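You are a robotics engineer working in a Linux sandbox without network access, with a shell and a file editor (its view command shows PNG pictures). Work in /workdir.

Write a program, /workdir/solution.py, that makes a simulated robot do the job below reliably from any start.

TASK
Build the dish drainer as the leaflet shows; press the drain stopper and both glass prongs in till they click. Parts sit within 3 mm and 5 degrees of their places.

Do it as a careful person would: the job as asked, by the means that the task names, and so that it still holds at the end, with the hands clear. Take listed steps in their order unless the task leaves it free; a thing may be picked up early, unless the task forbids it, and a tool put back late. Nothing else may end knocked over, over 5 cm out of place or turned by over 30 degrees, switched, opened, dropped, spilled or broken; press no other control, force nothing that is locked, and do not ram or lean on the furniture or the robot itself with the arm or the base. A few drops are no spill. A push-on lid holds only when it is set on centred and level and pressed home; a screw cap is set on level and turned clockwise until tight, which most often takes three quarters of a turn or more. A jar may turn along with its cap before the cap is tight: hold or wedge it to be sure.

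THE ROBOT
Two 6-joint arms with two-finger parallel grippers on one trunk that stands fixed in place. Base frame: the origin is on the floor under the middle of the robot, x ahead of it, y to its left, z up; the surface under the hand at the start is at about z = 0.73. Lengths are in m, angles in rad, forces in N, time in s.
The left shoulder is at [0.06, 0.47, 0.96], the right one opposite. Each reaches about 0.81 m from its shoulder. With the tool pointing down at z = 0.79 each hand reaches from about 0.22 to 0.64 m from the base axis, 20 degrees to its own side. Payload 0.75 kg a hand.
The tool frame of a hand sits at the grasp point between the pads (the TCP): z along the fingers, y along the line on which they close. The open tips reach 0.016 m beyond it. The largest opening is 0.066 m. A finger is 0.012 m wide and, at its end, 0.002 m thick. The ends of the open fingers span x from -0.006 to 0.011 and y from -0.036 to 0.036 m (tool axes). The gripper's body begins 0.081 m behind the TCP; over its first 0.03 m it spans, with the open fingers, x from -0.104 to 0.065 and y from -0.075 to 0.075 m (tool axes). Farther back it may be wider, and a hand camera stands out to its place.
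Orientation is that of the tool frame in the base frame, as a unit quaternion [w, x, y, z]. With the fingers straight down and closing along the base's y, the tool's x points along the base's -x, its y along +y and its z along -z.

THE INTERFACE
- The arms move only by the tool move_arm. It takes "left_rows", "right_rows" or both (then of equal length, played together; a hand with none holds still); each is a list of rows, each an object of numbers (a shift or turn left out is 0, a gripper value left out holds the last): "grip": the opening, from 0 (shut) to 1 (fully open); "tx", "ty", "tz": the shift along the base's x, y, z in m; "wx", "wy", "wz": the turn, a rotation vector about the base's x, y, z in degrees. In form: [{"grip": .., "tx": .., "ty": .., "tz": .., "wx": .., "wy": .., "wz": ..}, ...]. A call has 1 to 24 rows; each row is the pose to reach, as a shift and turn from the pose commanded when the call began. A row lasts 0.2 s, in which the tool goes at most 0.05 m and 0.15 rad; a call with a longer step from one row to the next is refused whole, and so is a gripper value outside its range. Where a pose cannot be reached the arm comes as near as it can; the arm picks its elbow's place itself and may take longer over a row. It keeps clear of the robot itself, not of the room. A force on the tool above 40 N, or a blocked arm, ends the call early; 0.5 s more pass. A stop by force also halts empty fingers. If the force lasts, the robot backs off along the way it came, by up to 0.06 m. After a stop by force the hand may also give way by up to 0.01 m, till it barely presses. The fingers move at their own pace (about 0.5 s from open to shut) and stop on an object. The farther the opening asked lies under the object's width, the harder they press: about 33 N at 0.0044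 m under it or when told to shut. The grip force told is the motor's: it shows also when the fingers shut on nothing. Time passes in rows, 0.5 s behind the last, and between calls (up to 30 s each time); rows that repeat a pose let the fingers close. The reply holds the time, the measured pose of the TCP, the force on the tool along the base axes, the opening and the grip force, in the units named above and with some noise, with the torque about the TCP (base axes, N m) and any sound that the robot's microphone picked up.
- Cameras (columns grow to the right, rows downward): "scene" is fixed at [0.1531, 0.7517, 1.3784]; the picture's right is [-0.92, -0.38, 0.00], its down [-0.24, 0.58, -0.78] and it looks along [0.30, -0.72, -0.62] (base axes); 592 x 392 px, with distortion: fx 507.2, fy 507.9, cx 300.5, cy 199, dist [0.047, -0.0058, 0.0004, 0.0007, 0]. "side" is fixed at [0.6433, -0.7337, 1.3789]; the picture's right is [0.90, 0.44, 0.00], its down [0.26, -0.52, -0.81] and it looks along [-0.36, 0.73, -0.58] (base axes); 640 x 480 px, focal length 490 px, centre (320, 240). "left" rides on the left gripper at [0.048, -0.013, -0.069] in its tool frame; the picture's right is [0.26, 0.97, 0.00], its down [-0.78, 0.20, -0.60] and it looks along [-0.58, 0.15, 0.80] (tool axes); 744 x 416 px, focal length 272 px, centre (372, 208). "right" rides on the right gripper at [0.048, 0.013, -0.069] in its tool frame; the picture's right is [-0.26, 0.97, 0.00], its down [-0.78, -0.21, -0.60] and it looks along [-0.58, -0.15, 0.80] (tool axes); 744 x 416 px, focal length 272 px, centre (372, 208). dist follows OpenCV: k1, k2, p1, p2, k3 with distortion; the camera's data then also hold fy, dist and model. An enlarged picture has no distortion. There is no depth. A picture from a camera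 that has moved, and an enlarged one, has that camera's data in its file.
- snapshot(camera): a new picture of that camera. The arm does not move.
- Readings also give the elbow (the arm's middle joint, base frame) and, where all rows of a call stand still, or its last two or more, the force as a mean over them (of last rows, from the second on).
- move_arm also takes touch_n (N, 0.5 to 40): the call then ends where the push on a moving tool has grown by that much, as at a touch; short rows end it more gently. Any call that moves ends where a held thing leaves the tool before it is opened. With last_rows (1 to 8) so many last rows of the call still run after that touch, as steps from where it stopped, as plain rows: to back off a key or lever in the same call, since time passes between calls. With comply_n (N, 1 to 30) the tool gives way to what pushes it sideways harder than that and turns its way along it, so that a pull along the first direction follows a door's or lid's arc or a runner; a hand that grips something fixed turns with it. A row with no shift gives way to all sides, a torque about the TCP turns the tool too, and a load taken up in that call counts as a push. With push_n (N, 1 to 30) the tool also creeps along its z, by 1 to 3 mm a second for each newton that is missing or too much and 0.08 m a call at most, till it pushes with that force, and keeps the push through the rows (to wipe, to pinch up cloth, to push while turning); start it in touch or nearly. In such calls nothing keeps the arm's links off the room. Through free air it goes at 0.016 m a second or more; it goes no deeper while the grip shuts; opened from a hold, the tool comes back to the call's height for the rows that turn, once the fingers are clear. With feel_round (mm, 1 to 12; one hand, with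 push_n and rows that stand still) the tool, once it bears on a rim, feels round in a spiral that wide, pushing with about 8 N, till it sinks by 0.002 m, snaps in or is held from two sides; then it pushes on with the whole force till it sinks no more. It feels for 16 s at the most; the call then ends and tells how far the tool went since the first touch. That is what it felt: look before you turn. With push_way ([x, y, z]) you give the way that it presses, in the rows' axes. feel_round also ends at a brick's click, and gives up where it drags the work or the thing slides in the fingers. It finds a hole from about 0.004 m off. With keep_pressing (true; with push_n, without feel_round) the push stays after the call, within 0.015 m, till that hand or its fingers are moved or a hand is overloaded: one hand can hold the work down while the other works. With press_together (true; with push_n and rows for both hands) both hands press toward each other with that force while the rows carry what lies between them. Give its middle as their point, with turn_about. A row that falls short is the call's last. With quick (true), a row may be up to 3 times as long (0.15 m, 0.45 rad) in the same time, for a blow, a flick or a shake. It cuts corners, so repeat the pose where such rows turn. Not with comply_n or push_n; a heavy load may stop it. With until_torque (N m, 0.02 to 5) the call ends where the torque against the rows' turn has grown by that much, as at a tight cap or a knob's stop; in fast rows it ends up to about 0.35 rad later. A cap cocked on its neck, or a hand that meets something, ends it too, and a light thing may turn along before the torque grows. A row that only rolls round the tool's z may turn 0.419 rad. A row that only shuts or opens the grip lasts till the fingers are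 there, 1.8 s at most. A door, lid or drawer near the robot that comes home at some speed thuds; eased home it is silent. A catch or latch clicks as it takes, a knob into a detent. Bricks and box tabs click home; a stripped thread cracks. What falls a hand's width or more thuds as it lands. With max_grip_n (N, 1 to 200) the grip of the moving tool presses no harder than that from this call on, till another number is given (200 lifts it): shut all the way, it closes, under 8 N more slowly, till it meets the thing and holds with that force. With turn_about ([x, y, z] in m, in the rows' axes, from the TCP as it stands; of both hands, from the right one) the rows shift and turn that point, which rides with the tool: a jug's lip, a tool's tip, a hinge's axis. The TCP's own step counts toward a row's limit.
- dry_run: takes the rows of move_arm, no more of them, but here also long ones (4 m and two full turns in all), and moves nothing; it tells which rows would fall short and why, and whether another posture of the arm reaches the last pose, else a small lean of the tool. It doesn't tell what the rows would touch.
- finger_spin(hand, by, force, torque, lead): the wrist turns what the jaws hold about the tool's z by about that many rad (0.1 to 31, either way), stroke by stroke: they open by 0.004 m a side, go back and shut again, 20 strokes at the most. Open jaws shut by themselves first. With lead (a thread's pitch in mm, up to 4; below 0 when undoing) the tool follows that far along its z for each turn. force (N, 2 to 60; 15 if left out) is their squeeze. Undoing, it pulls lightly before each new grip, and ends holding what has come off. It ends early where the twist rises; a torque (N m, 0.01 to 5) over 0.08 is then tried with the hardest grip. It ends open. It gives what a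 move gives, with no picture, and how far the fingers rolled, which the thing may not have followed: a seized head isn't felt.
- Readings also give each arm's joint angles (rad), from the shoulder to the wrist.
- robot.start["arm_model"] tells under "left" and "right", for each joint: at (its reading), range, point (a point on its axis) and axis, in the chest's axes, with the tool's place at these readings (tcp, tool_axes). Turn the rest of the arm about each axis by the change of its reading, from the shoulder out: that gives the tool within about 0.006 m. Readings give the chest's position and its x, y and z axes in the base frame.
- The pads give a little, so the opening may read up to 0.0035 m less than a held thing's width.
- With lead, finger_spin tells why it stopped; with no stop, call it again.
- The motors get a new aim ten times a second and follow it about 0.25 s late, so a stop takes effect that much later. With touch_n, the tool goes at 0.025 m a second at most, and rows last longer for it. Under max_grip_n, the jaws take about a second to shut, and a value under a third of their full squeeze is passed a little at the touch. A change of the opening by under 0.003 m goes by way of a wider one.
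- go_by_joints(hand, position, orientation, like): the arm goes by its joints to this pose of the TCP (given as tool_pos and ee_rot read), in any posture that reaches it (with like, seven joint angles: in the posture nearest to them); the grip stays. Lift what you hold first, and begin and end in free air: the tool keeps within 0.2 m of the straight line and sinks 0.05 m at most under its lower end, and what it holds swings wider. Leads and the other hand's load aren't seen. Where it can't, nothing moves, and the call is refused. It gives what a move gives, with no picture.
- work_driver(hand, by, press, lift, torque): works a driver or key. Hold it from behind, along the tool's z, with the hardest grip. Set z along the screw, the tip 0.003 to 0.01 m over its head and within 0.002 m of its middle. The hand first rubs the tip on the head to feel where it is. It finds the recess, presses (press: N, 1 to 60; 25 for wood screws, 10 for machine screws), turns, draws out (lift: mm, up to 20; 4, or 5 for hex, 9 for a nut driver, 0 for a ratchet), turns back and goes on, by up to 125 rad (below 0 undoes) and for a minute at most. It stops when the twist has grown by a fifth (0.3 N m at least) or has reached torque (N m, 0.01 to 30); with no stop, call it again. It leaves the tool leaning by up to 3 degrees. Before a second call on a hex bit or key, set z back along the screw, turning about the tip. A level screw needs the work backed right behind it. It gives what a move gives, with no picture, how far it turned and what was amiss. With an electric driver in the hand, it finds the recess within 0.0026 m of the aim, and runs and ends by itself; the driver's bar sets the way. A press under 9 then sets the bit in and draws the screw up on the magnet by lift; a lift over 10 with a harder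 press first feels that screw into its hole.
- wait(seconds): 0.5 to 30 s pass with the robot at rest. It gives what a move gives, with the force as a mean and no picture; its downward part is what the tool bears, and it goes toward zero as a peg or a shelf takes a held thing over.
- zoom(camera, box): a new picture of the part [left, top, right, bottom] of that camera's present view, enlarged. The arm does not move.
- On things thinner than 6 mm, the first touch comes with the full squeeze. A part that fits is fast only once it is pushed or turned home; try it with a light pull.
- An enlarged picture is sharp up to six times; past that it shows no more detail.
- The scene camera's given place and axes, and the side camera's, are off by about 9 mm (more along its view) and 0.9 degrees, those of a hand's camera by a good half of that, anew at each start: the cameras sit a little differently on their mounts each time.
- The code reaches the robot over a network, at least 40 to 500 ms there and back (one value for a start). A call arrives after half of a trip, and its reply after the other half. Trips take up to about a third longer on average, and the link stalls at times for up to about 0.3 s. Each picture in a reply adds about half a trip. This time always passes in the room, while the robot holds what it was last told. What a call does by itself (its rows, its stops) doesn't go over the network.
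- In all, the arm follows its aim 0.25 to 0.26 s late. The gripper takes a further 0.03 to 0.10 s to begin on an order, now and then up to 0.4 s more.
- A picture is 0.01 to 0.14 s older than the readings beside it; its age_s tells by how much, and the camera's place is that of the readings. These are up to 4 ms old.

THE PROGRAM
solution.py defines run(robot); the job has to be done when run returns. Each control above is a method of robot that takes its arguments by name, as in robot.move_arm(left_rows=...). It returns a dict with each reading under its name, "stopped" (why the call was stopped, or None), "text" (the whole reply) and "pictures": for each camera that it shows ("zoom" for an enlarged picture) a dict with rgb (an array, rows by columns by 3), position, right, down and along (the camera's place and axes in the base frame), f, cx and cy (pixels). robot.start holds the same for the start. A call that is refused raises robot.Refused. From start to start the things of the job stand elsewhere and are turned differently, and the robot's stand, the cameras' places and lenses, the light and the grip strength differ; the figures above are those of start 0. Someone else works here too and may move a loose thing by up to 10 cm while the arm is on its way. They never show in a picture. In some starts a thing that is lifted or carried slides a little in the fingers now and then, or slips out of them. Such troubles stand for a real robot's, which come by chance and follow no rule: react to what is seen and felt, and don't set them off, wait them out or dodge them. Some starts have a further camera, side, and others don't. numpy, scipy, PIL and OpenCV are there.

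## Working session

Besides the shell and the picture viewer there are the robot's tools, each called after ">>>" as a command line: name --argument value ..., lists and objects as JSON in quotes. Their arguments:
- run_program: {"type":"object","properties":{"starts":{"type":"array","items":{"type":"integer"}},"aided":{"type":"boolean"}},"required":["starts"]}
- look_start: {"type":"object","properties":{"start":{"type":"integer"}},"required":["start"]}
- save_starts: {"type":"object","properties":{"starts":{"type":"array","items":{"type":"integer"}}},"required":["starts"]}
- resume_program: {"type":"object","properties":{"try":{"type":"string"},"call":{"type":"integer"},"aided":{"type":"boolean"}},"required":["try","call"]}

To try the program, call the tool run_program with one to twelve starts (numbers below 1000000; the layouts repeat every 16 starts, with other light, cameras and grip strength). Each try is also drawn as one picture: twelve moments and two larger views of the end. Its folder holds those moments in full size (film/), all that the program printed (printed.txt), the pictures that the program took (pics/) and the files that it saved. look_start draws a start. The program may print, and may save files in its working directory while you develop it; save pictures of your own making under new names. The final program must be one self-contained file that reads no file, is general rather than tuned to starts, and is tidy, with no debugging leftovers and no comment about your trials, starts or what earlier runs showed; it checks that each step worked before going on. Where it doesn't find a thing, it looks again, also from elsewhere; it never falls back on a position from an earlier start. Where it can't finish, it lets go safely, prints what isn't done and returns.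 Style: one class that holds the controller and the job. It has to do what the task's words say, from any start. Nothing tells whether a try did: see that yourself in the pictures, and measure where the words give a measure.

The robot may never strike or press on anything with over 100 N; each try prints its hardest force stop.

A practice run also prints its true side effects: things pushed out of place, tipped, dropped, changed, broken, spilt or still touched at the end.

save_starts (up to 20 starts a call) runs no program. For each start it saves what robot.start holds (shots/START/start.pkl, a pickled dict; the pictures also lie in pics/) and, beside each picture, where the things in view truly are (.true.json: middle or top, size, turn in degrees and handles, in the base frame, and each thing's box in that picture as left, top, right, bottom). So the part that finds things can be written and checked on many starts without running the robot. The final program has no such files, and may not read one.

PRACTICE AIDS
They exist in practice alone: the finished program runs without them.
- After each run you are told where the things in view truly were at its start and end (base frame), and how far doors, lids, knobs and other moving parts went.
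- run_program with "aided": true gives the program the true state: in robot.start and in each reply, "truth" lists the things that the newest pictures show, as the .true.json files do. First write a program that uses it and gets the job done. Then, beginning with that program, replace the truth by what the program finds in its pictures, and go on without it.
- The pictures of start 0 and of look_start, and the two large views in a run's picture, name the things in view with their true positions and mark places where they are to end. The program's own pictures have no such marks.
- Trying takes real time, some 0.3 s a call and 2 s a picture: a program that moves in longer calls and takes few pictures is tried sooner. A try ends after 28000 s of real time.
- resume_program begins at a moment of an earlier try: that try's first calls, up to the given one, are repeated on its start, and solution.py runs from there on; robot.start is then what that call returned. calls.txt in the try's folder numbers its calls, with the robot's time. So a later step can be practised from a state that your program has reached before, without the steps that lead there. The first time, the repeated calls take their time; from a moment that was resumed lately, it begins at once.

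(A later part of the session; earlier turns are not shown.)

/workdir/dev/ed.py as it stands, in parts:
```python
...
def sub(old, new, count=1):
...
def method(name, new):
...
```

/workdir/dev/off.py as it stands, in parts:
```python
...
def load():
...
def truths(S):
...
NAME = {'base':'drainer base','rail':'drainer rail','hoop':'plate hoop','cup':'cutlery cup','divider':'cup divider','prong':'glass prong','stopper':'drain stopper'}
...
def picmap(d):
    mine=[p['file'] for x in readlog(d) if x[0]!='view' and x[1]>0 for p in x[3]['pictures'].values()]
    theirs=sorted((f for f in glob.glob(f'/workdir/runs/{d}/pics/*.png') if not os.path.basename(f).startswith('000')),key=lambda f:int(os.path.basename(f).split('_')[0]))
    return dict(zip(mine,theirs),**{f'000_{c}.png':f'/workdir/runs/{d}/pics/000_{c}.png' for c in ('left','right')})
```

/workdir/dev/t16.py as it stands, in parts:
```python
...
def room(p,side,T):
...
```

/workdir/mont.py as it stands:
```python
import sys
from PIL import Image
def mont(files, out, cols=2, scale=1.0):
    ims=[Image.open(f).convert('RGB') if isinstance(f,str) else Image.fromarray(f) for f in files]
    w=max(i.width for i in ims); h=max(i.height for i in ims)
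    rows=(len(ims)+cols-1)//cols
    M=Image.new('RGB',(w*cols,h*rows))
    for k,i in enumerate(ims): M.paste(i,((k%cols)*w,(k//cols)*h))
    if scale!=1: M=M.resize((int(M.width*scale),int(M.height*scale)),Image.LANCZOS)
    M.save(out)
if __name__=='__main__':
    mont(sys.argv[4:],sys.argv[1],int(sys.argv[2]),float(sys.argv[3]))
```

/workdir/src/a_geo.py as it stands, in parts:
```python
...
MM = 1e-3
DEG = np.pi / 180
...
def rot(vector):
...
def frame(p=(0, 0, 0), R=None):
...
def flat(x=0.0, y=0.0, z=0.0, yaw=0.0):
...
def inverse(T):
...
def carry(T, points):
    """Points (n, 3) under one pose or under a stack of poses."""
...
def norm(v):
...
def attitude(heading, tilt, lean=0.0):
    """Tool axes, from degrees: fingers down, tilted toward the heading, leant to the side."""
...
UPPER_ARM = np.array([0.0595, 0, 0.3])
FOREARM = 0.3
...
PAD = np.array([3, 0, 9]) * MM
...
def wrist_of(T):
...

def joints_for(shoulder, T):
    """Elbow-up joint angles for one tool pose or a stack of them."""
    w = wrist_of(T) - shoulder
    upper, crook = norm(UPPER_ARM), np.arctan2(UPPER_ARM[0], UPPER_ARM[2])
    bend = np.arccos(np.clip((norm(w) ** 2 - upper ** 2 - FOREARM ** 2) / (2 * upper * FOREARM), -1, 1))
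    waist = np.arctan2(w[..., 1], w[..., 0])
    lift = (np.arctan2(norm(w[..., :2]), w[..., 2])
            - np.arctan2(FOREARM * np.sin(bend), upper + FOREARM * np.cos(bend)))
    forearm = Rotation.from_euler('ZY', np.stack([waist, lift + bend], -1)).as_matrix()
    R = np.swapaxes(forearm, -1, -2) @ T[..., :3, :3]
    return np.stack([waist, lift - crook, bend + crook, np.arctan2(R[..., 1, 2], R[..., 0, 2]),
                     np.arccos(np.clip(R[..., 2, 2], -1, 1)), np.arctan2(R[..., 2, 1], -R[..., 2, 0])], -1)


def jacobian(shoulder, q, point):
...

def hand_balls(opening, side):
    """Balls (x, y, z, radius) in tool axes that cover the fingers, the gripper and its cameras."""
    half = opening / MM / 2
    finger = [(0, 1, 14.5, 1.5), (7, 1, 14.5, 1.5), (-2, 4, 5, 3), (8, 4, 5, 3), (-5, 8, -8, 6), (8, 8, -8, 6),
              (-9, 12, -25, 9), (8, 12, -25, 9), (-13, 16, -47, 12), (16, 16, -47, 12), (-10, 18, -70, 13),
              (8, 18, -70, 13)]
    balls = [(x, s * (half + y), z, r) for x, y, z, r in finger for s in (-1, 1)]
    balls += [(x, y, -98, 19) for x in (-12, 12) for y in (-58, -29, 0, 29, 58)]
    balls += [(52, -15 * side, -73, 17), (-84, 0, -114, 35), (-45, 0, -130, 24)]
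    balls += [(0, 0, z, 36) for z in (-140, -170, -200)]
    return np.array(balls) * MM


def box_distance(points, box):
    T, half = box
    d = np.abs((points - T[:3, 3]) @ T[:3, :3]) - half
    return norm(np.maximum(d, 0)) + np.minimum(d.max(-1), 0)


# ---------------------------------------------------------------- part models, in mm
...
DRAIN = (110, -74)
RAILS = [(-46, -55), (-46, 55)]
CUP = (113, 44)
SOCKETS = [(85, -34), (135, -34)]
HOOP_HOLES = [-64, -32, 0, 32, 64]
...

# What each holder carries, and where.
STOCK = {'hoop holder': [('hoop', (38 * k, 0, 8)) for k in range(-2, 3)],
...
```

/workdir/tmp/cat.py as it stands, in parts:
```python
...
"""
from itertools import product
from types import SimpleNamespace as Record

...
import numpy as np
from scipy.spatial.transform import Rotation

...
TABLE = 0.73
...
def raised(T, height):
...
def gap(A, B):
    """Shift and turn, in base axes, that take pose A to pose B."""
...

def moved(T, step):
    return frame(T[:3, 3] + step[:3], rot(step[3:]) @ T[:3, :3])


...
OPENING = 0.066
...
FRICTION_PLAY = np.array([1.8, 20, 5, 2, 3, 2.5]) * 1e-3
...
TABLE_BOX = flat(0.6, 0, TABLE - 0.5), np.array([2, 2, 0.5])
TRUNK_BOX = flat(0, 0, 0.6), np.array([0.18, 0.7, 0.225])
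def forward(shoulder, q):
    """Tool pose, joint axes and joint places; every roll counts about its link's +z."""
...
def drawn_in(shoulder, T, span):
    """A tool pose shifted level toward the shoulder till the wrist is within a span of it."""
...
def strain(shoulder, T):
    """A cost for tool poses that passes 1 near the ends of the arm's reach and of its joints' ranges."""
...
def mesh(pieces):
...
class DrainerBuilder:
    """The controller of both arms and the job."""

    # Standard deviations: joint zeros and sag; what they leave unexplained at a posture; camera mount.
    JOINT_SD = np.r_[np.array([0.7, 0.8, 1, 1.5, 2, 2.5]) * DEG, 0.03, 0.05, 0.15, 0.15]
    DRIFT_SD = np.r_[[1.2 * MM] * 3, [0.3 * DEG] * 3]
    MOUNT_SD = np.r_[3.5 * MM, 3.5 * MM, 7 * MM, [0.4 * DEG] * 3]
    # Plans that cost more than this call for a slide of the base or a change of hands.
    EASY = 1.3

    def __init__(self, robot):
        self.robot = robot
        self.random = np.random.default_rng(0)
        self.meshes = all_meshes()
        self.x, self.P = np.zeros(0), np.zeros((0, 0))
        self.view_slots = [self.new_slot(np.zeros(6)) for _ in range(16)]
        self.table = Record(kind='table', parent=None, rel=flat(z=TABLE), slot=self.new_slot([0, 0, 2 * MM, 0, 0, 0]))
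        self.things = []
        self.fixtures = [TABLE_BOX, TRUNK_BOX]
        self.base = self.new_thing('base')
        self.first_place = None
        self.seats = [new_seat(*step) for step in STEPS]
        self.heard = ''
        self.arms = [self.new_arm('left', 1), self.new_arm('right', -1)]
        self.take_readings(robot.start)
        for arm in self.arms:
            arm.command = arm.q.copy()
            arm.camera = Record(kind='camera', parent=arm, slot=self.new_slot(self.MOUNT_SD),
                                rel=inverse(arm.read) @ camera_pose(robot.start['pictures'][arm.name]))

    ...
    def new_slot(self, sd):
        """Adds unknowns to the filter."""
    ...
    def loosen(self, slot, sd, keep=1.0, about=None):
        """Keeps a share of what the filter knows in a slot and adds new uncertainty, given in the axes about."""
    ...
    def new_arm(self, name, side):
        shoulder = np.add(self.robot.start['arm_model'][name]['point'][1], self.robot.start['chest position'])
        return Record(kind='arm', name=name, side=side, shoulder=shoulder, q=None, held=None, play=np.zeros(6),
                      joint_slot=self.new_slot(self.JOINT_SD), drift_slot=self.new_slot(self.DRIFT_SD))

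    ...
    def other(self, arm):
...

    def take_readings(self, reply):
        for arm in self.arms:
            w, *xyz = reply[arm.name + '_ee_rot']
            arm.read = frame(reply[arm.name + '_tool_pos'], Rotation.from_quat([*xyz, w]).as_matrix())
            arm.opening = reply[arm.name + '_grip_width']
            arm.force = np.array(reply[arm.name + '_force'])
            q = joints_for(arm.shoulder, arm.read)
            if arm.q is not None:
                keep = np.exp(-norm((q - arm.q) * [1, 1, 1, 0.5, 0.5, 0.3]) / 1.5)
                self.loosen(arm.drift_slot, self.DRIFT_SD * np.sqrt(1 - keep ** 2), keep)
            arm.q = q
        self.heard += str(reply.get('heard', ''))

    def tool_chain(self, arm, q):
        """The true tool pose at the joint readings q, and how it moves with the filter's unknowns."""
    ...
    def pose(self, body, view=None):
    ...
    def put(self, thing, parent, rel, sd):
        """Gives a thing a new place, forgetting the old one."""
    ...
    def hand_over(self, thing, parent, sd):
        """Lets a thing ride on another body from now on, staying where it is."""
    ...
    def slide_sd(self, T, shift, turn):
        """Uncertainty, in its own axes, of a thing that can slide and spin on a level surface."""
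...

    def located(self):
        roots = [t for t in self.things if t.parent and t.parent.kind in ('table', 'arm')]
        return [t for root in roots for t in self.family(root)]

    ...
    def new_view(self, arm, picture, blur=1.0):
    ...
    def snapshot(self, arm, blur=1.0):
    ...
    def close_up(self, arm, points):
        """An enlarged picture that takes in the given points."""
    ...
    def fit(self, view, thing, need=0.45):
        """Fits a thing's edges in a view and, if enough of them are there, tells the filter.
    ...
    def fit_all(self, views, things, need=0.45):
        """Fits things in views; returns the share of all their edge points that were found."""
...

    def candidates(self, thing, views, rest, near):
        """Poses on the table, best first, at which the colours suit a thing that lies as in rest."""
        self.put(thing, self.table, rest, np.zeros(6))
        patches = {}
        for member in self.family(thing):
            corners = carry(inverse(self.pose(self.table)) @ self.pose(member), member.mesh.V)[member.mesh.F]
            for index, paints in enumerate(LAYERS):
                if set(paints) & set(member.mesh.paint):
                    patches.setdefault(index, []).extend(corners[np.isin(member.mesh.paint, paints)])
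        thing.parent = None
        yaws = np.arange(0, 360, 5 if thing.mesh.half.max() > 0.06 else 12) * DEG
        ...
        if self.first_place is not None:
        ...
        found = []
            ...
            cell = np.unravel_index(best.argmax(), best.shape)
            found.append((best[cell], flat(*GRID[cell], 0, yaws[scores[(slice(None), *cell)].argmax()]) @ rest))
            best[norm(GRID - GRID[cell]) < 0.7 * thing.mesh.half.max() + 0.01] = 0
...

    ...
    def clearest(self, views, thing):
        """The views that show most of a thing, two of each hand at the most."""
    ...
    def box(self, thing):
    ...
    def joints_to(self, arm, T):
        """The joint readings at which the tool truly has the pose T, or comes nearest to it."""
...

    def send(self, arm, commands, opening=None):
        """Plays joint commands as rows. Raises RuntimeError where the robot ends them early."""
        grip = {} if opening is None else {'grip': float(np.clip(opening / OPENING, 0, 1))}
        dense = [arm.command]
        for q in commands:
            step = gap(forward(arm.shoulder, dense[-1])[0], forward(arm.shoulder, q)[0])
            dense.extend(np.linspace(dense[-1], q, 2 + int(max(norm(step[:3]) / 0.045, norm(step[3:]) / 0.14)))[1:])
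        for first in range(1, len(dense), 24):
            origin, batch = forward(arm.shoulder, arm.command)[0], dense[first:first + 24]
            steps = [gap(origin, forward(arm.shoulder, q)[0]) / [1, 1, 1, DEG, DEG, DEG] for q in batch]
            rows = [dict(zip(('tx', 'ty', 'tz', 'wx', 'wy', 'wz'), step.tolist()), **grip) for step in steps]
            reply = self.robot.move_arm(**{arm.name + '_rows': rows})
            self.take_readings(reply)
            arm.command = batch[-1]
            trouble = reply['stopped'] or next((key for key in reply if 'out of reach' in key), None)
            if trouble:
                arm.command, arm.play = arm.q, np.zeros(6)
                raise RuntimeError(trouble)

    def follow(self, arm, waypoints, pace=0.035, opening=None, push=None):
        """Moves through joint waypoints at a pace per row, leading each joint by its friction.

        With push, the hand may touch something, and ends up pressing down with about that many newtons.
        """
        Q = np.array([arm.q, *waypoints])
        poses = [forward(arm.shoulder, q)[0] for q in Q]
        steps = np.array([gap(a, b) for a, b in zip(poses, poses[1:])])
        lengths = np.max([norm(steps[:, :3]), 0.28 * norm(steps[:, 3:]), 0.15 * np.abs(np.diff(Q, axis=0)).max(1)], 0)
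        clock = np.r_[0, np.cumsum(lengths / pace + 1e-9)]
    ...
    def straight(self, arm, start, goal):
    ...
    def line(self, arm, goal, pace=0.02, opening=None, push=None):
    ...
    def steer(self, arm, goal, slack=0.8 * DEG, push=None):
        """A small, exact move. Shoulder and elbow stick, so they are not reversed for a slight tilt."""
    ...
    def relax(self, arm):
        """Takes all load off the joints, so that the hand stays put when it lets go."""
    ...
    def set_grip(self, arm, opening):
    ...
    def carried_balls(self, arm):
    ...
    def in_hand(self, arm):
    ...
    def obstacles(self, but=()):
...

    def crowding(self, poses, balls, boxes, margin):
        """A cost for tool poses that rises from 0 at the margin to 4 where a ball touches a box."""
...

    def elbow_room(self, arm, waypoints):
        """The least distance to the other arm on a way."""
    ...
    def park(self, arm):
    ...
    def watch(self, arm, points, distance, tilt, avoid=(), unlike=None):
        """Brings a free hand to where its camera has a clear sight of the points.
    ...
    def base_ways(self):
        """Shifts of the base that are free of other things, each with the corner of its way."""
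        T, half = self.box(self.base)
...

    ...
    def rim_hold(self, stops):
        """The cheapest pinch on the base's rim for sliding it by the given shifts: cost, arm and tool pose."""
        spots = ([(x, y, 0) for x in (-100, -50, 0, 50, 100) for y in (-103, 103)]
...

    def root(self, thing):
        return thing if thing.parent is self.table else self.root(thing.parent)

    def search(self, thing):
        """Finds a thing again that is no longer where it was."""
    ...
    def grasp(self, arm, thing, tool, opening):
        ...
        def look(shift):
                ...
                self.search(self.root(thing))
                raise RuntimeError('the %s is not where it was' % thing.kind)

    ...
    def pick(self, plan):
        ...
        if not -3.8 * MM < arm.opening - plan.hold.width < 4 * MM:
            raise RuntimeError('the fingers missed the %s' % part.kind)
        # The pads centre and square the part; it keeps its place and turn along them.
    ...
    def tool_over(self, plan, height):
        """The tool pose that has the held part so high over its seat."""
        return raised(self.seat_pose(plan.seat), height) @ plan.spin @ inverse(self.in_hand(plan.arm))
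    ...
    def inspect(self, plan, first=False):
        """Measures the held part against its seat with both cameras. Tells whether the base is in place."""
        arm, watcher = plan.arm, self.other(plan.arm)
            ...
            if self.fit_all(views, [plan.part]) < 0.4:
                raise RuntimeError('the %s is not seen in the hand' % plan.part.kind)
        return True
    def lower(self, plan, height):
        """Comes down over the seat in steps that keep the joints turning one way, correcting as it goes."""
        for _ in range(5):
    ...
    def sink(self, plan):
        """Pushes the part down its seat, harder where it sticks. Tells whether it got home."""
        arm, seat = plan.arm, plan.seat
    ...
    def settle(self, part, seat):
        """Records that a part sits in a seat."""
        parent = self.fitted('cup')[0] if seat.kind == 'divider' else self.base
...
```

```bash
cd /workdir && cp -r src tmp/src_015 && cd dev && cat > /tmp/ed1.py <<'E'
from ed import *
method('joints_for','''
def joints_for(shoulder, T):
    """Elbow-up joint angles for one tool pose or a stack of them."""
    w = wrist_of(T) - shoulder
    upper, crook = norm(UPPER_ARM), np.arctan2(UPPER_ARM[0], UPPER_ARM[2])
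    bend = np.arccos(np.clip((norm(w) ** 2 - upper ** 2 - FOREARM ** 2) / (2 * upper * FOREARM), -1, 1))
    waist = np.arctan2(w[..., 1], w[..., 0])
    lift = (np.arctan2(norm(w[..., :2]), w[..., 2])
            - np.arctan2(FOREARM * np.sin(bend), upper + FOREARM * np.cos(bend)))
    forearm = Rotation.from_euler('ZY', np.c_[waist.ravel(), (lift + bend).ravel()])
    R = forearm.inv().as_matrix().reshape(waist.shape + (3, 3)) @ T[..., :3, :3]
    return np.stack([waist, lift - crook, bend + crook, np.arctan2(R[..., 1, 2], R[..., 0, 2]),
                     np.arccos(np.clip(R[..., 2, 2], -1, 1)), np.arctan2(R[..., 2, 1], -R[..., 2, 0])], -1)
''')
method('hand_balls','''
def hand_balls(opening, side):
    """Balls (x, y, z, radius) in tool axes that cover the fingers, the gripper and its camera."""
    finger = [(0, 1, 14.5, 1.5), (7, 1, 14.5, 1.5), (-2, 4, 5, 3), (8, 4, 5, 3), (-5, 8, -8, 6), (8, 8, -8, 6),
              (-9, 12, -25, 9), (8, 12, -25, 9), (-13, 16, -47, 12), (16, 16, -47, 12), (-10, 18, -70, 13),
              (8, 18, -70, 13)]
    fingers = np.array([(x, s * y, z, r) for x, y, z, r in finger for s in (-1, 1)])
    body = [(x, y, -98, 19) for x in (-12, 12) for y in (-58, -29, 0, 29, 58)]
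    body += [(x, y, -90, 9) for x in (-22, 22) for y in (-66, 66)]
    body += [(52, -15 * side, -73, 17), (-84, 0, -114, 35), (-45, 0, -130, 24)]
    body += [(0, 0, z, 36) for z in (-140, -170, -200)]
    travel = np.vstack([np.sign(fingers) * [0, 0.5, 0, 0], np.zeros((len(body), 4))])
    return np.vstack([fingers, body]) * MM + np.multiply.outer(opening, travel)


def tightness(room, margin):
    """A cost that rises from 0 at the margin to 4 where there is no room."""
    return 4 * np.maximum(1 - room / margin, 0) ** 2
''')
s=open('/workdir/src/a_geo.py').read()
s=s[:s.index('# What each holder carries')]+'''# ---------------------------------------------------------------- the kit

# What each holder carries, where, and how deep (mm).
STOCK = {'hoop holder': [('hoop', (38 * k, 0, 8), 36) for k in range(-2, 3)],
         'divider rack': [('divider', (0, 0, 10), 30)],
         'prong holder': [('prong', (x, 0, 6), 14) for x in (-26, 26)]}

# The leaflet's order: part, its place on the base, depth of its fit (mm).
STEPS = ([('stopper', (*DRAIN, 10), 7)] + [('rail', (*p, 8), 14) for p in RAILS]
         + [('hoop', (RAILS[0][0] + x, 0, 8), 22) for x in HOOP_HOLES]
         + [('cup', (*CUP, 8), 10.5), ('divider', (*CUP, 11), 84)] + [('prong', (*p, 10), 14) for p in SOCKETS])
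# The round parts, which are also those that click.
ROUND = ('stopper', 'prong')

# Ways to hold each part: height of the pads, their largest shift along the part, width between them,
# opening on approach (all mm), heading and largest tilt (degrees).
HOLDS = {'stopper': [(20, 0, 14, 36, 0, 40)],
         'rail': [(14, 60, 24, 38, 0, 35)],
         'hoop': [(98.5, 19, 12, 24, 90, 55)],
         'cup': [(78, 24, 56, 66, 90, 45)],
         'divider': [(99, 12, 4, 24, 0, 50), (96, 0, 49, 64, 90, 20)],
         'prong': [(104.5, 0, 16, 34, 0, 45)]}
# The same for taking a part from its side, with the hand's turn from upright (tilt, lean) and how far
# the pads stay short of the part's middle. These serve to pick a part up or pass it on, not to fit it.
SIDE_HOLDS = {'stopper': [(20, 0, 14, 30, 0, 45, 90, 0, 2), (7, 0, 25, 40, 0, 45, 110, 0, 2)],
              'rail': [(11, 60, 22, 38, 0, 30, 0, 90, 3)],
              'hoop': [(95, 19, 14, 30, 90, 45, 0, 90, 3)],
              'divider': [(45, 0, 49, 64, 90, 30, 90, 0, 6)],
              'prong': [(60, 0, 14, 30, 0, 45, 90, 0, 3)]}

# Poses of a part's middle at which it may change hands.
MEETINGS = np.array([frame((0.36, 0, 0.99), Rotation.from_euler('ZYX', angles, degrees=True).as_matrix())
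                     for angles in product(range(0, 360, 15), range(-90, 91, 30), range(-90, 91, 45))])

# Rounds of places to look over the table from: x, y to the hand's own side, heading, tilt.
LOOKOUTS = [[(0.32, 0.2, 10, -20), (0.38, 0.26, 10, -10), (0.44, 0.2, 10, 0)],
            [(0.52, 0.3, -20, 0), (0.5, 0.42, 30, -5), (0.33, 0.38, -20, -20)]]


def hold_rows(height, farthest, width, opening, heading, most, side_tilt=0, side_lean=0, short=0):
    """For each hold of one sort: tool pose in the part's axes, width, opening, cost, and if it serves for fitting."""
    upright = not (side_tilt or side_lean)
    shares = np.linspace(-1, 1, 5 if upright else 3) if farthest else [0]
    for share, tilt, side in product(shares, range(-most, most + 1, 5 if upright else 15), [1] if upright else [-1, 1]):
        pads = np.array([0, 0, height]) + share * farthest * attitude(heading, 0)[:, 0]
        tool = frame(pads * MM, attitude(heading, tilt + side * side_tilt, side * side_lean))
        cost = 0.25 * (tilt / most) ** 2 + 0.1 * share ** 2 + 0.3 * (not upright)
        yield tool @ frame(-PAD - [0, 0, short * MM]), width * MM, opening * MM, cost, upright


def all_holds(kind):
    """A part's holds, the spins that leave it the same, and the leans with which a hold may be taken."""
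    rows = [row for sort in HOLDS[kind] + SIDE_HOLDS.get(kind, []) for row in hold_rows(*sort)]
    tools, width, opening, cost, upright = map(np.array, zip(*rows))
    angles = np.array([0, -12, 12, -21, 21, -30, 30] if kind == 'rail' else [0])
    pads = frame((0, 0, HOLDS[kind][0][0] * MM))
    return Record(tools=tools, width=width, opening=opening, cost=cost + 5 * (width - width.min()), upright=upright,
                  spins=np.array([flat(yaw=a * DEG) for a in range(0, 360, 30 if kind in ROUND else 180)]),
                  leans=np.array([pads @ frame((0, 0, 0.14 * MM * abs(a)), rot((a * DEG, 0, 0))) @ inverse(pads)
                                  for a in angles]),
                  lean_cost=np.abs(angles) / 18, passes=None)


def new_seat(kind, parent, rel, depth):
    return Record(kind=kind, parent=parent, rel=rel, depth=depth, lift=0.1 if kind == 'hoop' else depth + 0.03,
                  part=None, slides=0)


def seats_on(parent, listed):
    return [new_seat(kind, parent, frame(np.array(place) * MM), depth * MM) for kind, place, depth in listed]
'''
open('/workdir/src/a_geo.py','w').write(s)
E
python3 - <<'E'
exec(open('/tmp/ed1.py').read())
from off import *
m=load()
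for x,tilt,lean in((.221,0,0),(.208,0,12),(.199,0,22),(.234,30,12)):
  for s in (1,-1):
    T=m.frame((x,.2,.744),m.attitude(90,tilt,s*lean))@m.frame(-m.PAD); B=m.hand_balls(.034,1)
    r=m.box_distance(m.carry(T,B[:,:3]),m.TRUNK_BOX)-B[:,3]; print(x,tilt,s*lean,(r.min()*1e3).round(1),B[r.argmin()]*1e3)
E
cat e8.py | head -40; cat ../runs/017_start15/log.txt | head -40
```

```text
0.221 0 0 -7.0 [-10.  35. -70.  13.]
0.221 0 0 -7.0 [-10.  35. -70.  13.]
0.208 0 12 -4.6 [-13.  33. -47.  12.]
0.208 0 -12 -27.9 [-13.  33. -47.  12.]
0.199 0 22 -4.2 [ -9.  29. -25.   9.]
0.199 0 -22 -44.6 [-13.  33. -47.  12.]
0.234 30 12 0.0 [ 22.  66. -90.   9.]
0.234 30 -12 -29.2 [ 22.  66. -90.   9.]

def run(robot):
    r = _Robot(robot); b = _Dev(r); b.survey(); L, R = b.arms
    def measure(arm, tag):
        H = b.in_hand(arm); b.loosen_in_hand(arm, [2, 0.5, 2, 1, 10, 1])
        views = [b.snapshot(b.other(arm)), b.snapshot(arm)]; s = b.fit_all(views, [arm.held], 0.3); b.keep_views(views)
        c = b.box(arm.held)[0][:3, 3]; t = min(r.truth, key=lambda t: norm(c - t['centre']))
        r.say('MEAS', tag, '%.2f' % s, _g(gap(H, b.in_hand(arm))), 'est tilt %.1f' % (np.arccos(b.pose(arm.held)[2, 2]) / DEG), t['name'], t['tilt'], arm.opening)
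    def drop(arm):
        arm.held.parent = None; arm.held = None; b.set_grip(arm, min(arm.opening + 0.006, OPENING)); b.line(arm, raised(b.pose(arm), 0.05))
    def take(kind, point, tilt, heading, arm, width, opening):
        part = max((t for t in b.located() if t.kind == kind), key=lambda t: -norm(b.pose(t)[:3, 3] - arm.shoulder))
        tools = [flat(yaw=a) @ frame(np.array(point) * MM, attitude(heading, tilt)) @ frame(-PAD) for a in (0, np.pi)]
        tool = min(tools, key=lambda T: strain(arm.shoulder, b.pose(part) @ T))
        b.plan = Record(arm=arm, part=part, tool=tool, hold=Record(width=width * MM, opening=opening * MM), seat=b.seats[0], spin=np.eye(4)); b.pick(b.plan)
    def test(arm, tag):
        T = frame((0.38, 0.1 * arm.side, 0.97), rot((0, 0, -arm.side * 1.0 - yaw_of(b.pose(arm)) + np.pi)) @ b.pose(arm)[:3, :3])
        b.travel(arm, T); b.watch(b.other(arm), carry(b.pose(arm.held), arm.held.mesh.corners), 0.24, 45); measure(arm, tag)
        r.wait(seconds=15); measure(arm, 'after 15 s')
        b.line(arm, b.pose(arm) @ frame(R=rot((0, 15 * DEG, 0)))); measure(arm, 'turned 15')
        b.park(b.other(arm))
    jobs = [('rail', (-35, 0, 14), 20, 0, R, 24, 40), ('rail', (-65, 0, 14), 20, 0, L, 24, 40), ('hoop', (0, 0, 97), 10, 90, L, 12, 24), ('hoop', (0, -10, 99), 30, 90, L, 12, 24),
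            ('hoop', (0, -14, 97), 45, 90, L, 12, 24), ('hoop', (0, -21, 98), 55, 90, L, 12, 24), ('hoop', (0, -21, 100), 30, 90, L, 12, 24)]
    for kind in ('stopper', 'cup', 'divider', 'prong', 'prong'):
        try:
            seat = [s for s in b.seats if s.kind == 'stopper'][0]; holds, opts = b.pick_options(kind)
            c, part, arm, h, t = min(((h.cost + c.min(), p, a, h, h.tools[c.argmin()]) for p, a, cs in opts for h, c in zip(holds, cs)), key=lambda x: x[0])
            b.grasp(arm, part, t, h.opening); b.line(arm, raised(b.pose(arm), 0.036), 0.007); arm.held = part; drop(arm)
        except RuntimeError as e: r.say('FAILED', e)
    b.keep_views(b.lookouts(LOOKOUTS[0]))
        arm = job[4]
        try:
            take(*job); test(arm, str(job[:3]))
            b.travel(arm, frame(b.pose(b.base)[:3, 3] + [-0.06 + 0.015 * k, (0.12 - 0.03 * k) * arm.side, 0.06 if k < 2 else 0.17], b.pose(arm)[:3, :3])); drop(arm)
        except RuntimeError as e:
            r.say('FAILED', e)
            if arm.held: drop(arm)
    b.keep_views(b.lookouts(LOOKOUTS[0]))cat: ../runs/017_start15/log.txt: No such file or directory
```

```bash
cd /workdir/dev && cat > ../src/e_plan.py <<'E'
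    # ------------------------------------------------------------ planning

    def fitted(self, kind):
        return [seat.part for seat in self.seats if seat.kind == kind and seat.part]

    def seat_pose(self, seat):
        """Where a seat is; those of the hoops and the divider go by the rails and the cup."""
        T = self.pose(seat.parent) @ seat.rel
        bearers = self.fitted({'hoop': 'rail', 'divider': 'cup'}.get(seat.kind)) if seat.parent is self.base else []
        if len(bearers) == 2:
            a, b = (carry(self.pose(rail), [(seat.rel - rail.rel)[:3, 3] * [1, 0, 0]])[0] for rail in bearers)
            return flat(*(a + b)[:2] / 2, T[2, 3], np.arctan2(a[0] - b[0], b[1] - a[1]))
        return self.pose(bearers[0]) @ inverse(bearers[0].rel) @ seat.rel if bearers else T

    def offset(self, part, seat):
        """How far a part's lower end is off the line of a seat, and how high over it."""
        rel = inverse(self.seat_pose(seat)) @ self.pose(part)
        swing = 0 if part.kind in ROUND else abs(rel[1, 0]) * part.mesh.half[:2].max()
        return norm(rel[:2, 3]) + swing, rel[2, 3]

    def engaged(self, part, seat):
        aside, height = self.offset(part, seat)
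        return aside < 0.012 and height < seat.depth + 5 * MM and self.pose(part)[2, 2] > 0.95

    def supply(self, kind):
        """The loose parts of a kind; one that is in a hand or half in a seat goes before the others."""
        loose = [part for part in self.located() if part.kind == kind and not part.seat]
        held = [part for part in loose if part.parent.kind == 'arm']
        begun = [part for part in loose for seat in self.seats
                 if seat.kind == kind and not seat.part and self.engaged(part, seat)]
        return held or begun[:1] or loose

    def room_costs(self, arm, holds, poses, boxes, part_box):
        """The cost of crowding for tool poses, given as a row for each hold."""
        balls = hand_balls(holds.opening[:, None], arm.side)
        body = balls[0, 0][balls[0, 0, :, 2] < -0.072]
        return (self.crowding(poses, balls, boxes, 3 * MM + 0.6 * balls[..., 3])
                + self.crowding(poses, body, [self.box(self.base), part_box], 0.015))

    def effort(self, arm, holds, poses, lift):
        """The cost of reaching tool poses and lifting from them; poses like those that have failed cost more."""
        cost = holds.cost[:, None] + np.maximum(strain(arm.shoulder, poses), strain(arm.shoulder, raised(poses, lift)))
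        return cost + sum(1.5 * np.exp(-(apart(poses, failed) / 0.025) ** 2) for failed in arm.failed)

    def pick_costs(self, arm, part):
        """Tool poses in a loose part's axes and their costs, by hold, lean and spin."""
        holds, T = self.holds[part.kind], self.pose(part)
        tools = holds.leans[:, None] @ holds.spins @ holds.tools[:, None, None]
        poses = T @ tools.reshape(len(tools), -1, 4, 4)
        cost = self.effort(arm, holds, poses, 0.05)
        boxes = self.obstacles(but=(part, self.base)) + [self.trunk_for(arm, poses.reshape(-1, 4, 4)[cost.argmin()])]
        cost += self.room_costs(arm, holds, poses, boxes, self.box(part)) if cost.min() < 30 else 1e4
        return tools, cost.reshape(tools.shape[:3]) + holds.lean_cost[:, None]

    def put_costs(self, arm, holds, seat, shifts=((0, 0, 0),)):
        """The costs of setting a part into a seat, by shift of the seat, hold and spin."""
        T, model = self.seat_pose(seat), self.meshes[seat.kind]
        poses = T @ holds.spins @ holds.tools[:, None]
        room = self.room_costs(arm, holds, poses, self.obstacles(but=[self.base] + self.supply(seat.kind)),
                               (T @ frame(model.middle), model.half)) + 1e4 * ~holds.upright[:, None]
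        return np.array([room + self.effort(arm, holds, frame(shift) @ poses, seat.lift) for shift in shifts])

    def present_hold(self, arm):
        """The hold that a hand has on its part, in the form of a table of holds."""
        holds, tool = self.holds[arm.held.kind], inverse(self.in_hand(arm))
        nearest = [apart(holds.tools, tool).argmin()]
        return Record(tools=tool[None], spins=holds.spins, nearest=nearest[0], opening=holds.opening[nearest],
                      cost=holds.cost[nearest], upright=holds.upright[nearest])

    def pass_costs(self, giver, given, kind):
        """By the giver's and the taker's hold: the cost of a change of hands, the taker's spin and the meeting."""
        holds, meetings = self.holds[kind], MEETINGS @ frame(-self.meshes[kind].middle)

        def hand(arm, tools, opening):
            poses, balls = meetings @ tools[:, None], hand_balls(opening, arm.side)
            cost = strain(arm.shoulder, poses) + 5 * np.maximum(poses[..., 2, 2] + 0.2, 0) + 0.2 * (1 - meetings[:, 2, 2])
            return cost, carry(tools, balls[..., :3]), balls[0, :, 3]

        spins = len(holds.spins)
        giving, own, radii = hand(giver, given.tools, given.opening)
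        taking, far, _ = hand(self.other(giver), (holds.spins @ holds.tools[:, None]).reshape(-1, 4, 4),
                              holds.opening.repeat(spins))
        both = (radii[:, None] + radii)[:, None]
        costs, places = np.zeros((len(own), len(far))), np.zeros((len(own), len(far)), int)
        for k, centres in enumerate(own):
            room = cdist(centres, far.reshape(-1, 3)).reshape(len(radii), len(far), -1) - both
            total = giving[k] + taking
            costs[k] = total.min(1) + tightness((room / (3 * MM + 0.5 * both)).min((0, 2)), 1)
            places[k] = total.argmin(1)
        costs, places = costs.reshape(len(own), -1, spins), places.reshape(len(own), -1, spins)
        spin = costs.argmin(2)
        return (0.3 + given.cost[:, None] + holds.cost + costs.min(2), spin,
                meetings[np.take_along_axis(places, spin[..., None], 2)[..., 0]])

    def with_passes(self, kind, costs):
        """Costs by hand and hold, lowered wherever a change of hands or two come cheaper."""
        holds = self.holds[kind]
        if holds.passes is None:
            holds.passes = self.pass_costs(self.arms[0], holds, kind)[0]
        for _ in range(2):
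            costs = np.minimum(costs, [(holds.passes + costs[1]).min(1), (holds.passes.T + costs[0]).min(1)])
        return costs

    def costs_ahead(self, seat):
        """By hand and hold, the cost of getting a held part into a seat."""
        holds = self.holds[seat.kind]
        return self.with_passes(seat.kind, [self.put_costs(arm, holds, seat)[0].min(1) for arm in self.arms])

    def fetch_costs(self, kind):
        """By hand and hold, the cost of getting hold of a part of a kind."""
        costs = np.full((2, len(self.holds[kind].tools)), 1e4)
        for part, (k, arm) in product(self.supply(kind), enumerate(self.arms)):
            if part is arm.held:
                costs[k, self.present_hold(arm).nearest] = 0
            elif part.parent.kind != 'arm':
                costs[k] = np.minimum(costs[k], self.pick_costs(arm, part)[1].min((1, 2)))
        return self.with_passes(kind, costs)

    def seat_costs(self, seats, shifts=((0, 0, 0),)):
        """The costs of filling seats, by shift of the base and seat."""
        fetch = {kind: self.fetch_costs(kind) for kind in {seat.kind for seat in seats}}
        return np.min([[(self.put_costs(arm, self.holds[seat.kind], seat, shifts).min(2) + fetch[seat.kind][k]).min(1)
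                        for seat in seats] for k, arm in enumerate(self.arms)], 0).T

    def best_pick(self, seat):
        """The part, the hand and the hold to begin with for a seat."""
        ahead, holds = self.costs_ahead(seat), self.holds[seat.kind]
        choices = list(product(self.supply(seat.kind), range(2)))
        tools, costs = map(np.array, zip(*[self.pick_costs(self.arms[k], part) for part, k in choices]))
        total = np.where(costs < costs.min() + 2, costs + ahead[[k for _, k in choices], :, None, None], np.inf)
        choice, hold, lean, spin = np.unravel_index(total.argmin(), total.shape)
        part, k = choices[choice]
        return Record(arm=self.arms[k], part=part, hold=hold, spin=holds.spins[spin], tool=tools[choice, hold, lean, spin])

    def base_ways(self):
        """Shifts of the base that are free of other things, each with the corner of its way."""
        T, half = self.box(self.base)
        outline = np.array(list(product(np.linspace(-1, 1, 13), np.linspace(-1, 1, 7), [0])))
        points = np.vstack([carry(self.box(t)[0], outline * t.mesh.half) for t in self.located()
                            if t.parent is self.table and t is not self.base] + [[(0, 0, 0)]])
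        points = points * [1, 1, 0] + [0, 0, T[2, 3]]
        margin = np.minimum(box_distance(points, (T, half)) - MM, 0.012)
        home = self.first_place[:3, 3] - self.pose(self.base)[:3, 3]
        ways = []
        for dx, dy in product(np.arange(-0.1, 0.001, 0.0125), np.arange(-0.15, 0.151, 0.015)):
            shift = (home + [dx, dy, 0]) * [1, 1, 0]
            for corner in (shift / 2, shift * [1, 0, 0], shift * [0, 1, 0]):
                stops = np.vstack([np.linspace(0, corner, 6), np.linspace(corner, shift, 6)])
                if norm(shift) > 0.02 and (box_distance(points - stops[:, None], (T, half)) > margin).all():
                    ways.append((corner, shift))
                    break
        return ways

    def rim_hold(self, stops):
        """The cheapest pinch on the base's rim for sliding it by the given shifts: cost, arm and tool pose."""
        spots = ([(x, y, 0) for x in (-100, -50, 0, 50, 100) for y in (-103, 103)]
                 + [(x, y, 90) for x in (-158, 158) for y in (-60, 0, 60)])
        choices = [(x, y, heading + turn, tilt) for x, y, heading in spots for turn in (0, 180) for tilt in (-25, 0, 25)]
        tools = np.array([frame(np.array([x, y, 17]) * MM, attitude(h, t)) @ frame(-PAD) for x, y, h, t in choices])
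        base, family, options = self.pose(self.base), self.family(self.base), []
        own = [self.box(t) for t in family[1:]] + [TABLE_BOX]
        lever = np.abs(np.cross((base @ tools)[:, :3, 3] - base[:3, 3], stops[-1] / norm(stops[-1]))[:, 2])
        holds = Record(cost=6 * lever + np.abs(choices)[:, 3] / 80)
        poses = np.array([frame(stop) for stop in [np.zeros(3), *stops]]) @ base @ tools[:, None]
        for arm in self.free_arms():
            balls = hand_balls(self.RIM_OPENING, arm.side)
            margin = 3 * MM + 0.6 * balls[:, 3]
            cost = (self.effort(arm, holds, poses, 0) + self.crowding(poses, balls, self.obstacles(family), margin)).max(1)
            cost += self.crowding(poses[:, 0], balls, own, margin)
            options.append((cost.min(), arm, tools[cost.argmin()]))
        return min(options, key=lambda option: option[0])

    def best_slide(self, seat):
        """A slide of the base that eases this seat or the later ones; or None."""
        ways = [(None, np.zeros(3))] + self.base_ways()
        shifts = np.array([shift for _, shift in ways])
        later = [s for s in self.seats if not s.part and s is not seat and (s.kind == seat.kind or self.fitted('rail')[1:])]
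        costs = self.seat_costs([seat] + later, shifts)
        total = costs[:, 0] + 0.5 * np.minimum(costs[:, 1:], 4).sum(1) + 2 * norm(shifts)
        for k in np.argsort(total)[:15]:
            if total[k] < total[0] - 0.4:
                cost, arm, tool = self.rim_hold(ways[k])
                if cost < 3:
                    return Record(arm=arm, tool=tool, stops=ways[k])
        return None
E
cat > ../src/f_job.py <<'E'
    # ------------------------------------------------------------ looking for things

    def lookouts(self, places):
        views = []
        for (x, y, heading, tilt), arm in product(places, self.free_arms()):
            self.travel(arm, frame((x, y * arm.side, 1.07), attitude(heading * arm.side, tilt)), OPENING)
            views.append(self.snapshot(arm, blur=6))
        return views

    def look_round(self, points, distance, tilt):
        """Views of some points from three places."""
        arms = sorted(self.free_arms(), key=lambda arm: norm(arm.shoulder - points.mean(0)))
        views = []
        for arm in (arms[0], arms[0], arms[-1]):
            self.watch(arm, points, distance, tilt, unlike=self.pose(arm))
            views.append(self.snapshot(arm, blur=4))
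        return views

    def survey(self):
        """Calibrates the hand cameras on the fingers and looks for the whole kit."""
        views = [self.new_view(arm, self.robot.start['pictures'][arm.name], blur=8) for arm in self.arms]
        for view in views:
            self.fit(view, view.fingers)
        for places in LOOKOUTS:
            missing = [thing for thing in self.things if not thing.parent]
            if missing:
                views += self.lookouts(places)
            for thing in missing:
                self.find(thing, views)

    def lose(self, thing):
        """Gives up a thing's place; it is searched for before anything else is done."""
        if thing.parent.kind == 'arm':
            thing.parent.held = None
        thing.lost_at, thing.parent = np.r_[self.box(thing)[0][:2, 3], TABLE + 0.03], None

    def search(self, thing):
        """Looks for a thing round where it was last seen, and then all over the table."""
        place, thing.lost_at = thing.lost_at, None
        if place is not None and self.find(thing, self.look_round(place[None], 0.33, -5), near=(place, 0.16)):
            return
        if not any(self.find(thing, self.lookouts(places)) for places in LOOKOUTS):
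            raise RuntimeError('the %s is not in sight' % thing.kind)

    def wanted(self, kind):
        """The things to be searched for before a part of a kind can be fitted."""
        missing = [thing for thing in self.things if not thing.parent]
        urgent = [thing for thing in missing if thing is self.base or thing.lost_at is not None]
        if urgent or self.supply(kind):
            return urgent
        return [thing for thing in missing if any(member.kind == kind for member in self.family(thing))]

    def confirm(self, thing, views, shift):
        """Measures a thing again, allowing for a small shift of what it stands on. Raises where it is not there."""
        root = self.root(thing)
        if root.parent is not self.table:
            return self.measure_held(root.parent, views)
        self.loosen(root.slot, self.slide_sd(self.pose(root), shift, min(shift / root.mesh.half.max(), 3 * DEG)))
        if self.fit_all(views, self.family(root)) < 0.5:
            self.lose(root)
            raise RuntimeError('the %s is not where it was' % root.kind)

    def loosen_in_hand(self, arm, sd):
        self.loosen(arm.held.slot, sd * np.array([MM, MM, MM, DEG, DEG, DEG]), about=inverse(self.in_hand(arm)) @ frame(PAD))

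    def measure_held(self, arm, views):
        """Measures how a part sits in the fingers, allowing for more and more of a slip."""
        for sd in ([1.5, 0.1, 1.5, 0.2, 1.5, 0.2], [4, 1, 4, 3, 8, 2], [6, 1, 6, 3, 15, 2]):
            self.loosen_in_hand(arm, sd)
            if self.fit_all(views, [arm.held]) > 0.42:
                return
        raise RuntimeError('the %s is not seen in the hand' % arm.held.kind)

    # ------------------------------------------------------------ taking

    def grasp(self, arm, thing, tool, opening, width):
        """From just short of a tool pose given in a thing's axes, goes there by sight and shuts the fingers."""
        def short_of(distance):
            return self.pose(thing) @ tool @ frame((0, 0, -distance))

        def miss():
            return np.abs(carry(inverse(short_of(0)) @ self.pose(arm), [PAD])[0] - PAD)

        goal = short_of(0)
        try:
            self.confirm(thing, [self.snapshot(arm)], 3 * MM)
            self.line(arm, short_of(0.028), opening=opening)
            self.confirm(thing, [self.snapshot(arm)], MM)
            for distance in (0.022, 0.019, 0.017):
                self.steer(arm, short_of(distance))
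                if miss()[1] < 0.2 * (opening - width):
                    break
            self.line(arm, short_of(0.007), 0.008)
            self.steer(arm, short_of(0))
            if miss().max() > 2.5 * MM:
                self.steer(arm, short_of(0))
            if miss().max() > 5 * MM:
                raise RuntimeError('the fingers do not get to the %s' % thing.kind)
            self.relax(arm)
            self.set_grip(arm, 0)
            if not -3.8 * MM < arm.opening - width < 4 * MM or arm.opening < MM:
                self.lose(thing)
                raise RuntimeError('the fingers missed the %s' % thing.kind)
        except RuntimeError:
            arm.failed.append(goal)
            self.withdraw(arm, max(opening, arm.opening))
            raise

    def withdraw(self, arm, opening):
        self.relax(arm)
        self.set_grip(arm, opening)
        self.line(arm, self.pose(arm) @ frame((0, 0, -0.05)), 0.01)

    def take(self, grip):
        """Grasps a part, which rides on that hand from then on."""
        arm, part, holds = grip.arm, grip.part, self.holds[grip.part.kind]
        self.grasp(arm, part, grip.tool, holds.opening[grip.hold], holds.width[grip.hold])
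        part.home = part.home or new_seat(part.kind, self.table, inverse(self.pose(self.table)) @ self.pose(part), 0)
        # The pads centre the part and more or less square it; it keeps its place and turn along them.
        pads = holds.tools[grip.hold] @ frame(PAD)
        offset = gap(frame(PAD), inverse(self.pose(arm)) @ self.pose(part) @ grip.spin @ pads)
        self.put(part, arm, moved(frame(PAD), offset * [1, 0, 1, 0.3, 1, 0.3]) @ inverse(pads), np.zeros(6))
        arm.held, self.other(arm).held = part, None
        roll, _, yaw = np.abs(offset[3:]) / DEG
        self.loosen_in_hand(arm, [1, 0.5, 1 + 0.1 * roll, 0.8 + 0.5 * roll, 1, 0.8 + 0.5 * yaw])

    def lift(self, arm):
        """Lifts the held part straight up, clear of what it stands in."""
        corners, boxes = carry(self.pose(arm.held), arm.held.mesh.corners), self.obstacles()[len(self.fixtures):]
        clear = [height for height in np.arange(0.05, 0.12, 0.01)
                 if all(box_distance(corners + [0, 0, height], box).min() > 8 * MM for box in boxes)]
        self.line(arm, raised(self.pose(arm), min(clear, default=0.12)), 0.007)

    def pick(self, grip, seat):
        self.travel(grip.arm, self.pose(grip.part) @ grip.tool @ frame((0, 0, -0.08)), OPENING)
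        self.take(grip)
        if not self.engaged(grip.part, seat):
            self.lift(grip.arm)

    def change_hands(self, grip, meeting):
        """Passes a part to the grip's hand, in mid-air at the pose meeting."""
        taker, giver = grip.arm, self.other(grip.arm)
        moves = [(giver, meeting @ inverse(self.in_hand(giver)), None),
                 (taker, meeting @ grip.tool @ frame((0, 0, -0.08)), OPENING)]
        for arm, goal, opening in moves[::-1]:
            self.travel(arm, frame((0, 0.08 * arm.side, 0)) @ goal, opening)
        for arm, goal, _ in moves:
            self.line(arm, goal)
        self.measure_held(giver, [self.snapshot(giver)])
        opening = self.present_hold(giver).opening[0]
        self.take(grip)
        self.withdraw(giver, opening)
        for arm in (giver, taker):
            self.line(arm, frame((0, 0.08 * arm.side, 0)) @ self.pose(arm))

    def slide_base(self, slide):
        arm = slide.arm
        if self.other(arm).held:
            self.park(self.other(arm))
        self.travel(arm, self.pose(self.base) @ slide.tool @ frame((0, 0, -0.08)), OPENING)
        self.grasp(arm, self.base, slide.tool, self.RIM_OPENING, 3 * MM)
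        start = self.pose(arm)
        try:
            for stop in slide.stops:
                self.line(arm, frame(stop) @ start, 0.008, push=0)
        finally:
            self.base.rel = frame((self.pose(arm) - start)[:3, 3] * [1, 1, 0]) @ self.base.rel
            self.withdraw(arm, self.RIM_OPENING)
        self.line(arm, self.pose(arm) @ frame((0, 0, -0.07)), opening=OPENING)
        self.confirm(self.base, [self.snapshot(arm)], 8 * MM)

    # ------------------------------------------------------------ fitting

    def tool_over(self, plan, height):
        """The tool pose that has the held part so high over its seat."""
        return raised(self.seat_pose(plan.seat), height) @ plan.spin @ inverse(self.in_hand(plan.arm))

    def sights(self, seat, *heights):
        """The corners of a seat's part at some heights over it."""
        return np.vstack([carry(raised(self.seat_pose(seat), h), self.meshes[seat.kind].corners) for h in heights])

    def post_watcher(self, plan):
        feet = self.sights(plan.seat, plan.seat.depth + 4 * MM)[::2]
        way = [self.joints_to(plan.arm, self.tool_over(plan, h)) for h in (0, plan.seat.depth, plan.seat.depth + 0.06)]
        self.watch(self.other(plan.arm), feet, 0.2, 25, avoid=way)

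    def inspect(self, plan, first=False):
        """Measures the held part against its seat with both cameras."""
        seat, watcher = plan.seat, self.other(plan.arm)
        points = self.sights(seat, self.offset(plan.part, seat)[1], max(seat.depth - 0.03, 0))
        views = [self.snapshot(watcher) if first else self.close_up(watcher, np.vstack([points + 0.012, points - 0.012])),
                 self.snapshot(plan.arm)]
        if seat.parent is not self.table:
            self.confirm(seat.parent, views, 3 * MM if first else 0.5 * MM)
        self.measure_held(plan.arm, views[::-1])

    def lower(self, plan, height):
        """Comes down over the seat in steps that keep the joints turning one way, correcting as it goes."""
        for _ in range(5):
            aside, now = self.offset(plan.part, plan.seat)
            if now < height + 1.5 * MM and (aside < MM or now < height - 0.5 * MM):
                break
            step = np.clip(0.6 * (now - height), 3 * MM, 0.02)
            self.steer(plan.arm, self.tool_over(plan, min(max(now - step, height), now - MM)),
                       0.4 * DEG if now > plan.seat.depth + 8 * MM else DEG)

    def sink(self, plan):
        """Pushes the part down its seat, harder where it sticks. Tells whether it got home."""
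        seat, push = plan.seat, 0.0
        clicks = seat.kind in ROUND and seat.parent is self.base
        for _ in range(40):
            aside, height = self.offset(plan.part, seat)
            if aside > 4.5 * MM:
                break
            step = np.clip(height / 3, 4 * MM, 0.012) if height < seat.depth - 3 * MM else 3.5 * MM
            self.steer(plan.arm, self.tool_over(plan, max(height - step, -2 * MM)), push=push)
            now = self.offset(plan.part, seat)[1]
            if clicks and ('click' in self.heard or 'snap' in self.heard):
                return True
            if height - now > MM:
                push /= 2
                continue
            if now < 2 * MM and (push >= 20 or not clicks):
                return True
            entered = now < seat.depth - 2 * MM
            push += 4 if entered else 2
            if push > ((24 if clicks else 12) if entered else 2 if seat.kind in ('hoop', 'divider') else 6):
                break
        return False

    def place(self, plan):
        """Brings the held part over its seat and sets it in. Tells whether it got home."""
        arm, part, seat = plan.arm, plan.part, plan.seat
        self.heard, away = '', not self.engaged(part, seat)
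        if away:
            self.travel(arm, self.tool_over(plan, seat.depth + 0.03), descend=False)
        self.post_watcher(plan)
        self.inspect(plan, first=True)
        if away:
            self.line(arm, self.tool_over(plan, seat.depth + 0.03))
        for attempt in range(4):
            if attempt and not self.entered(plan):
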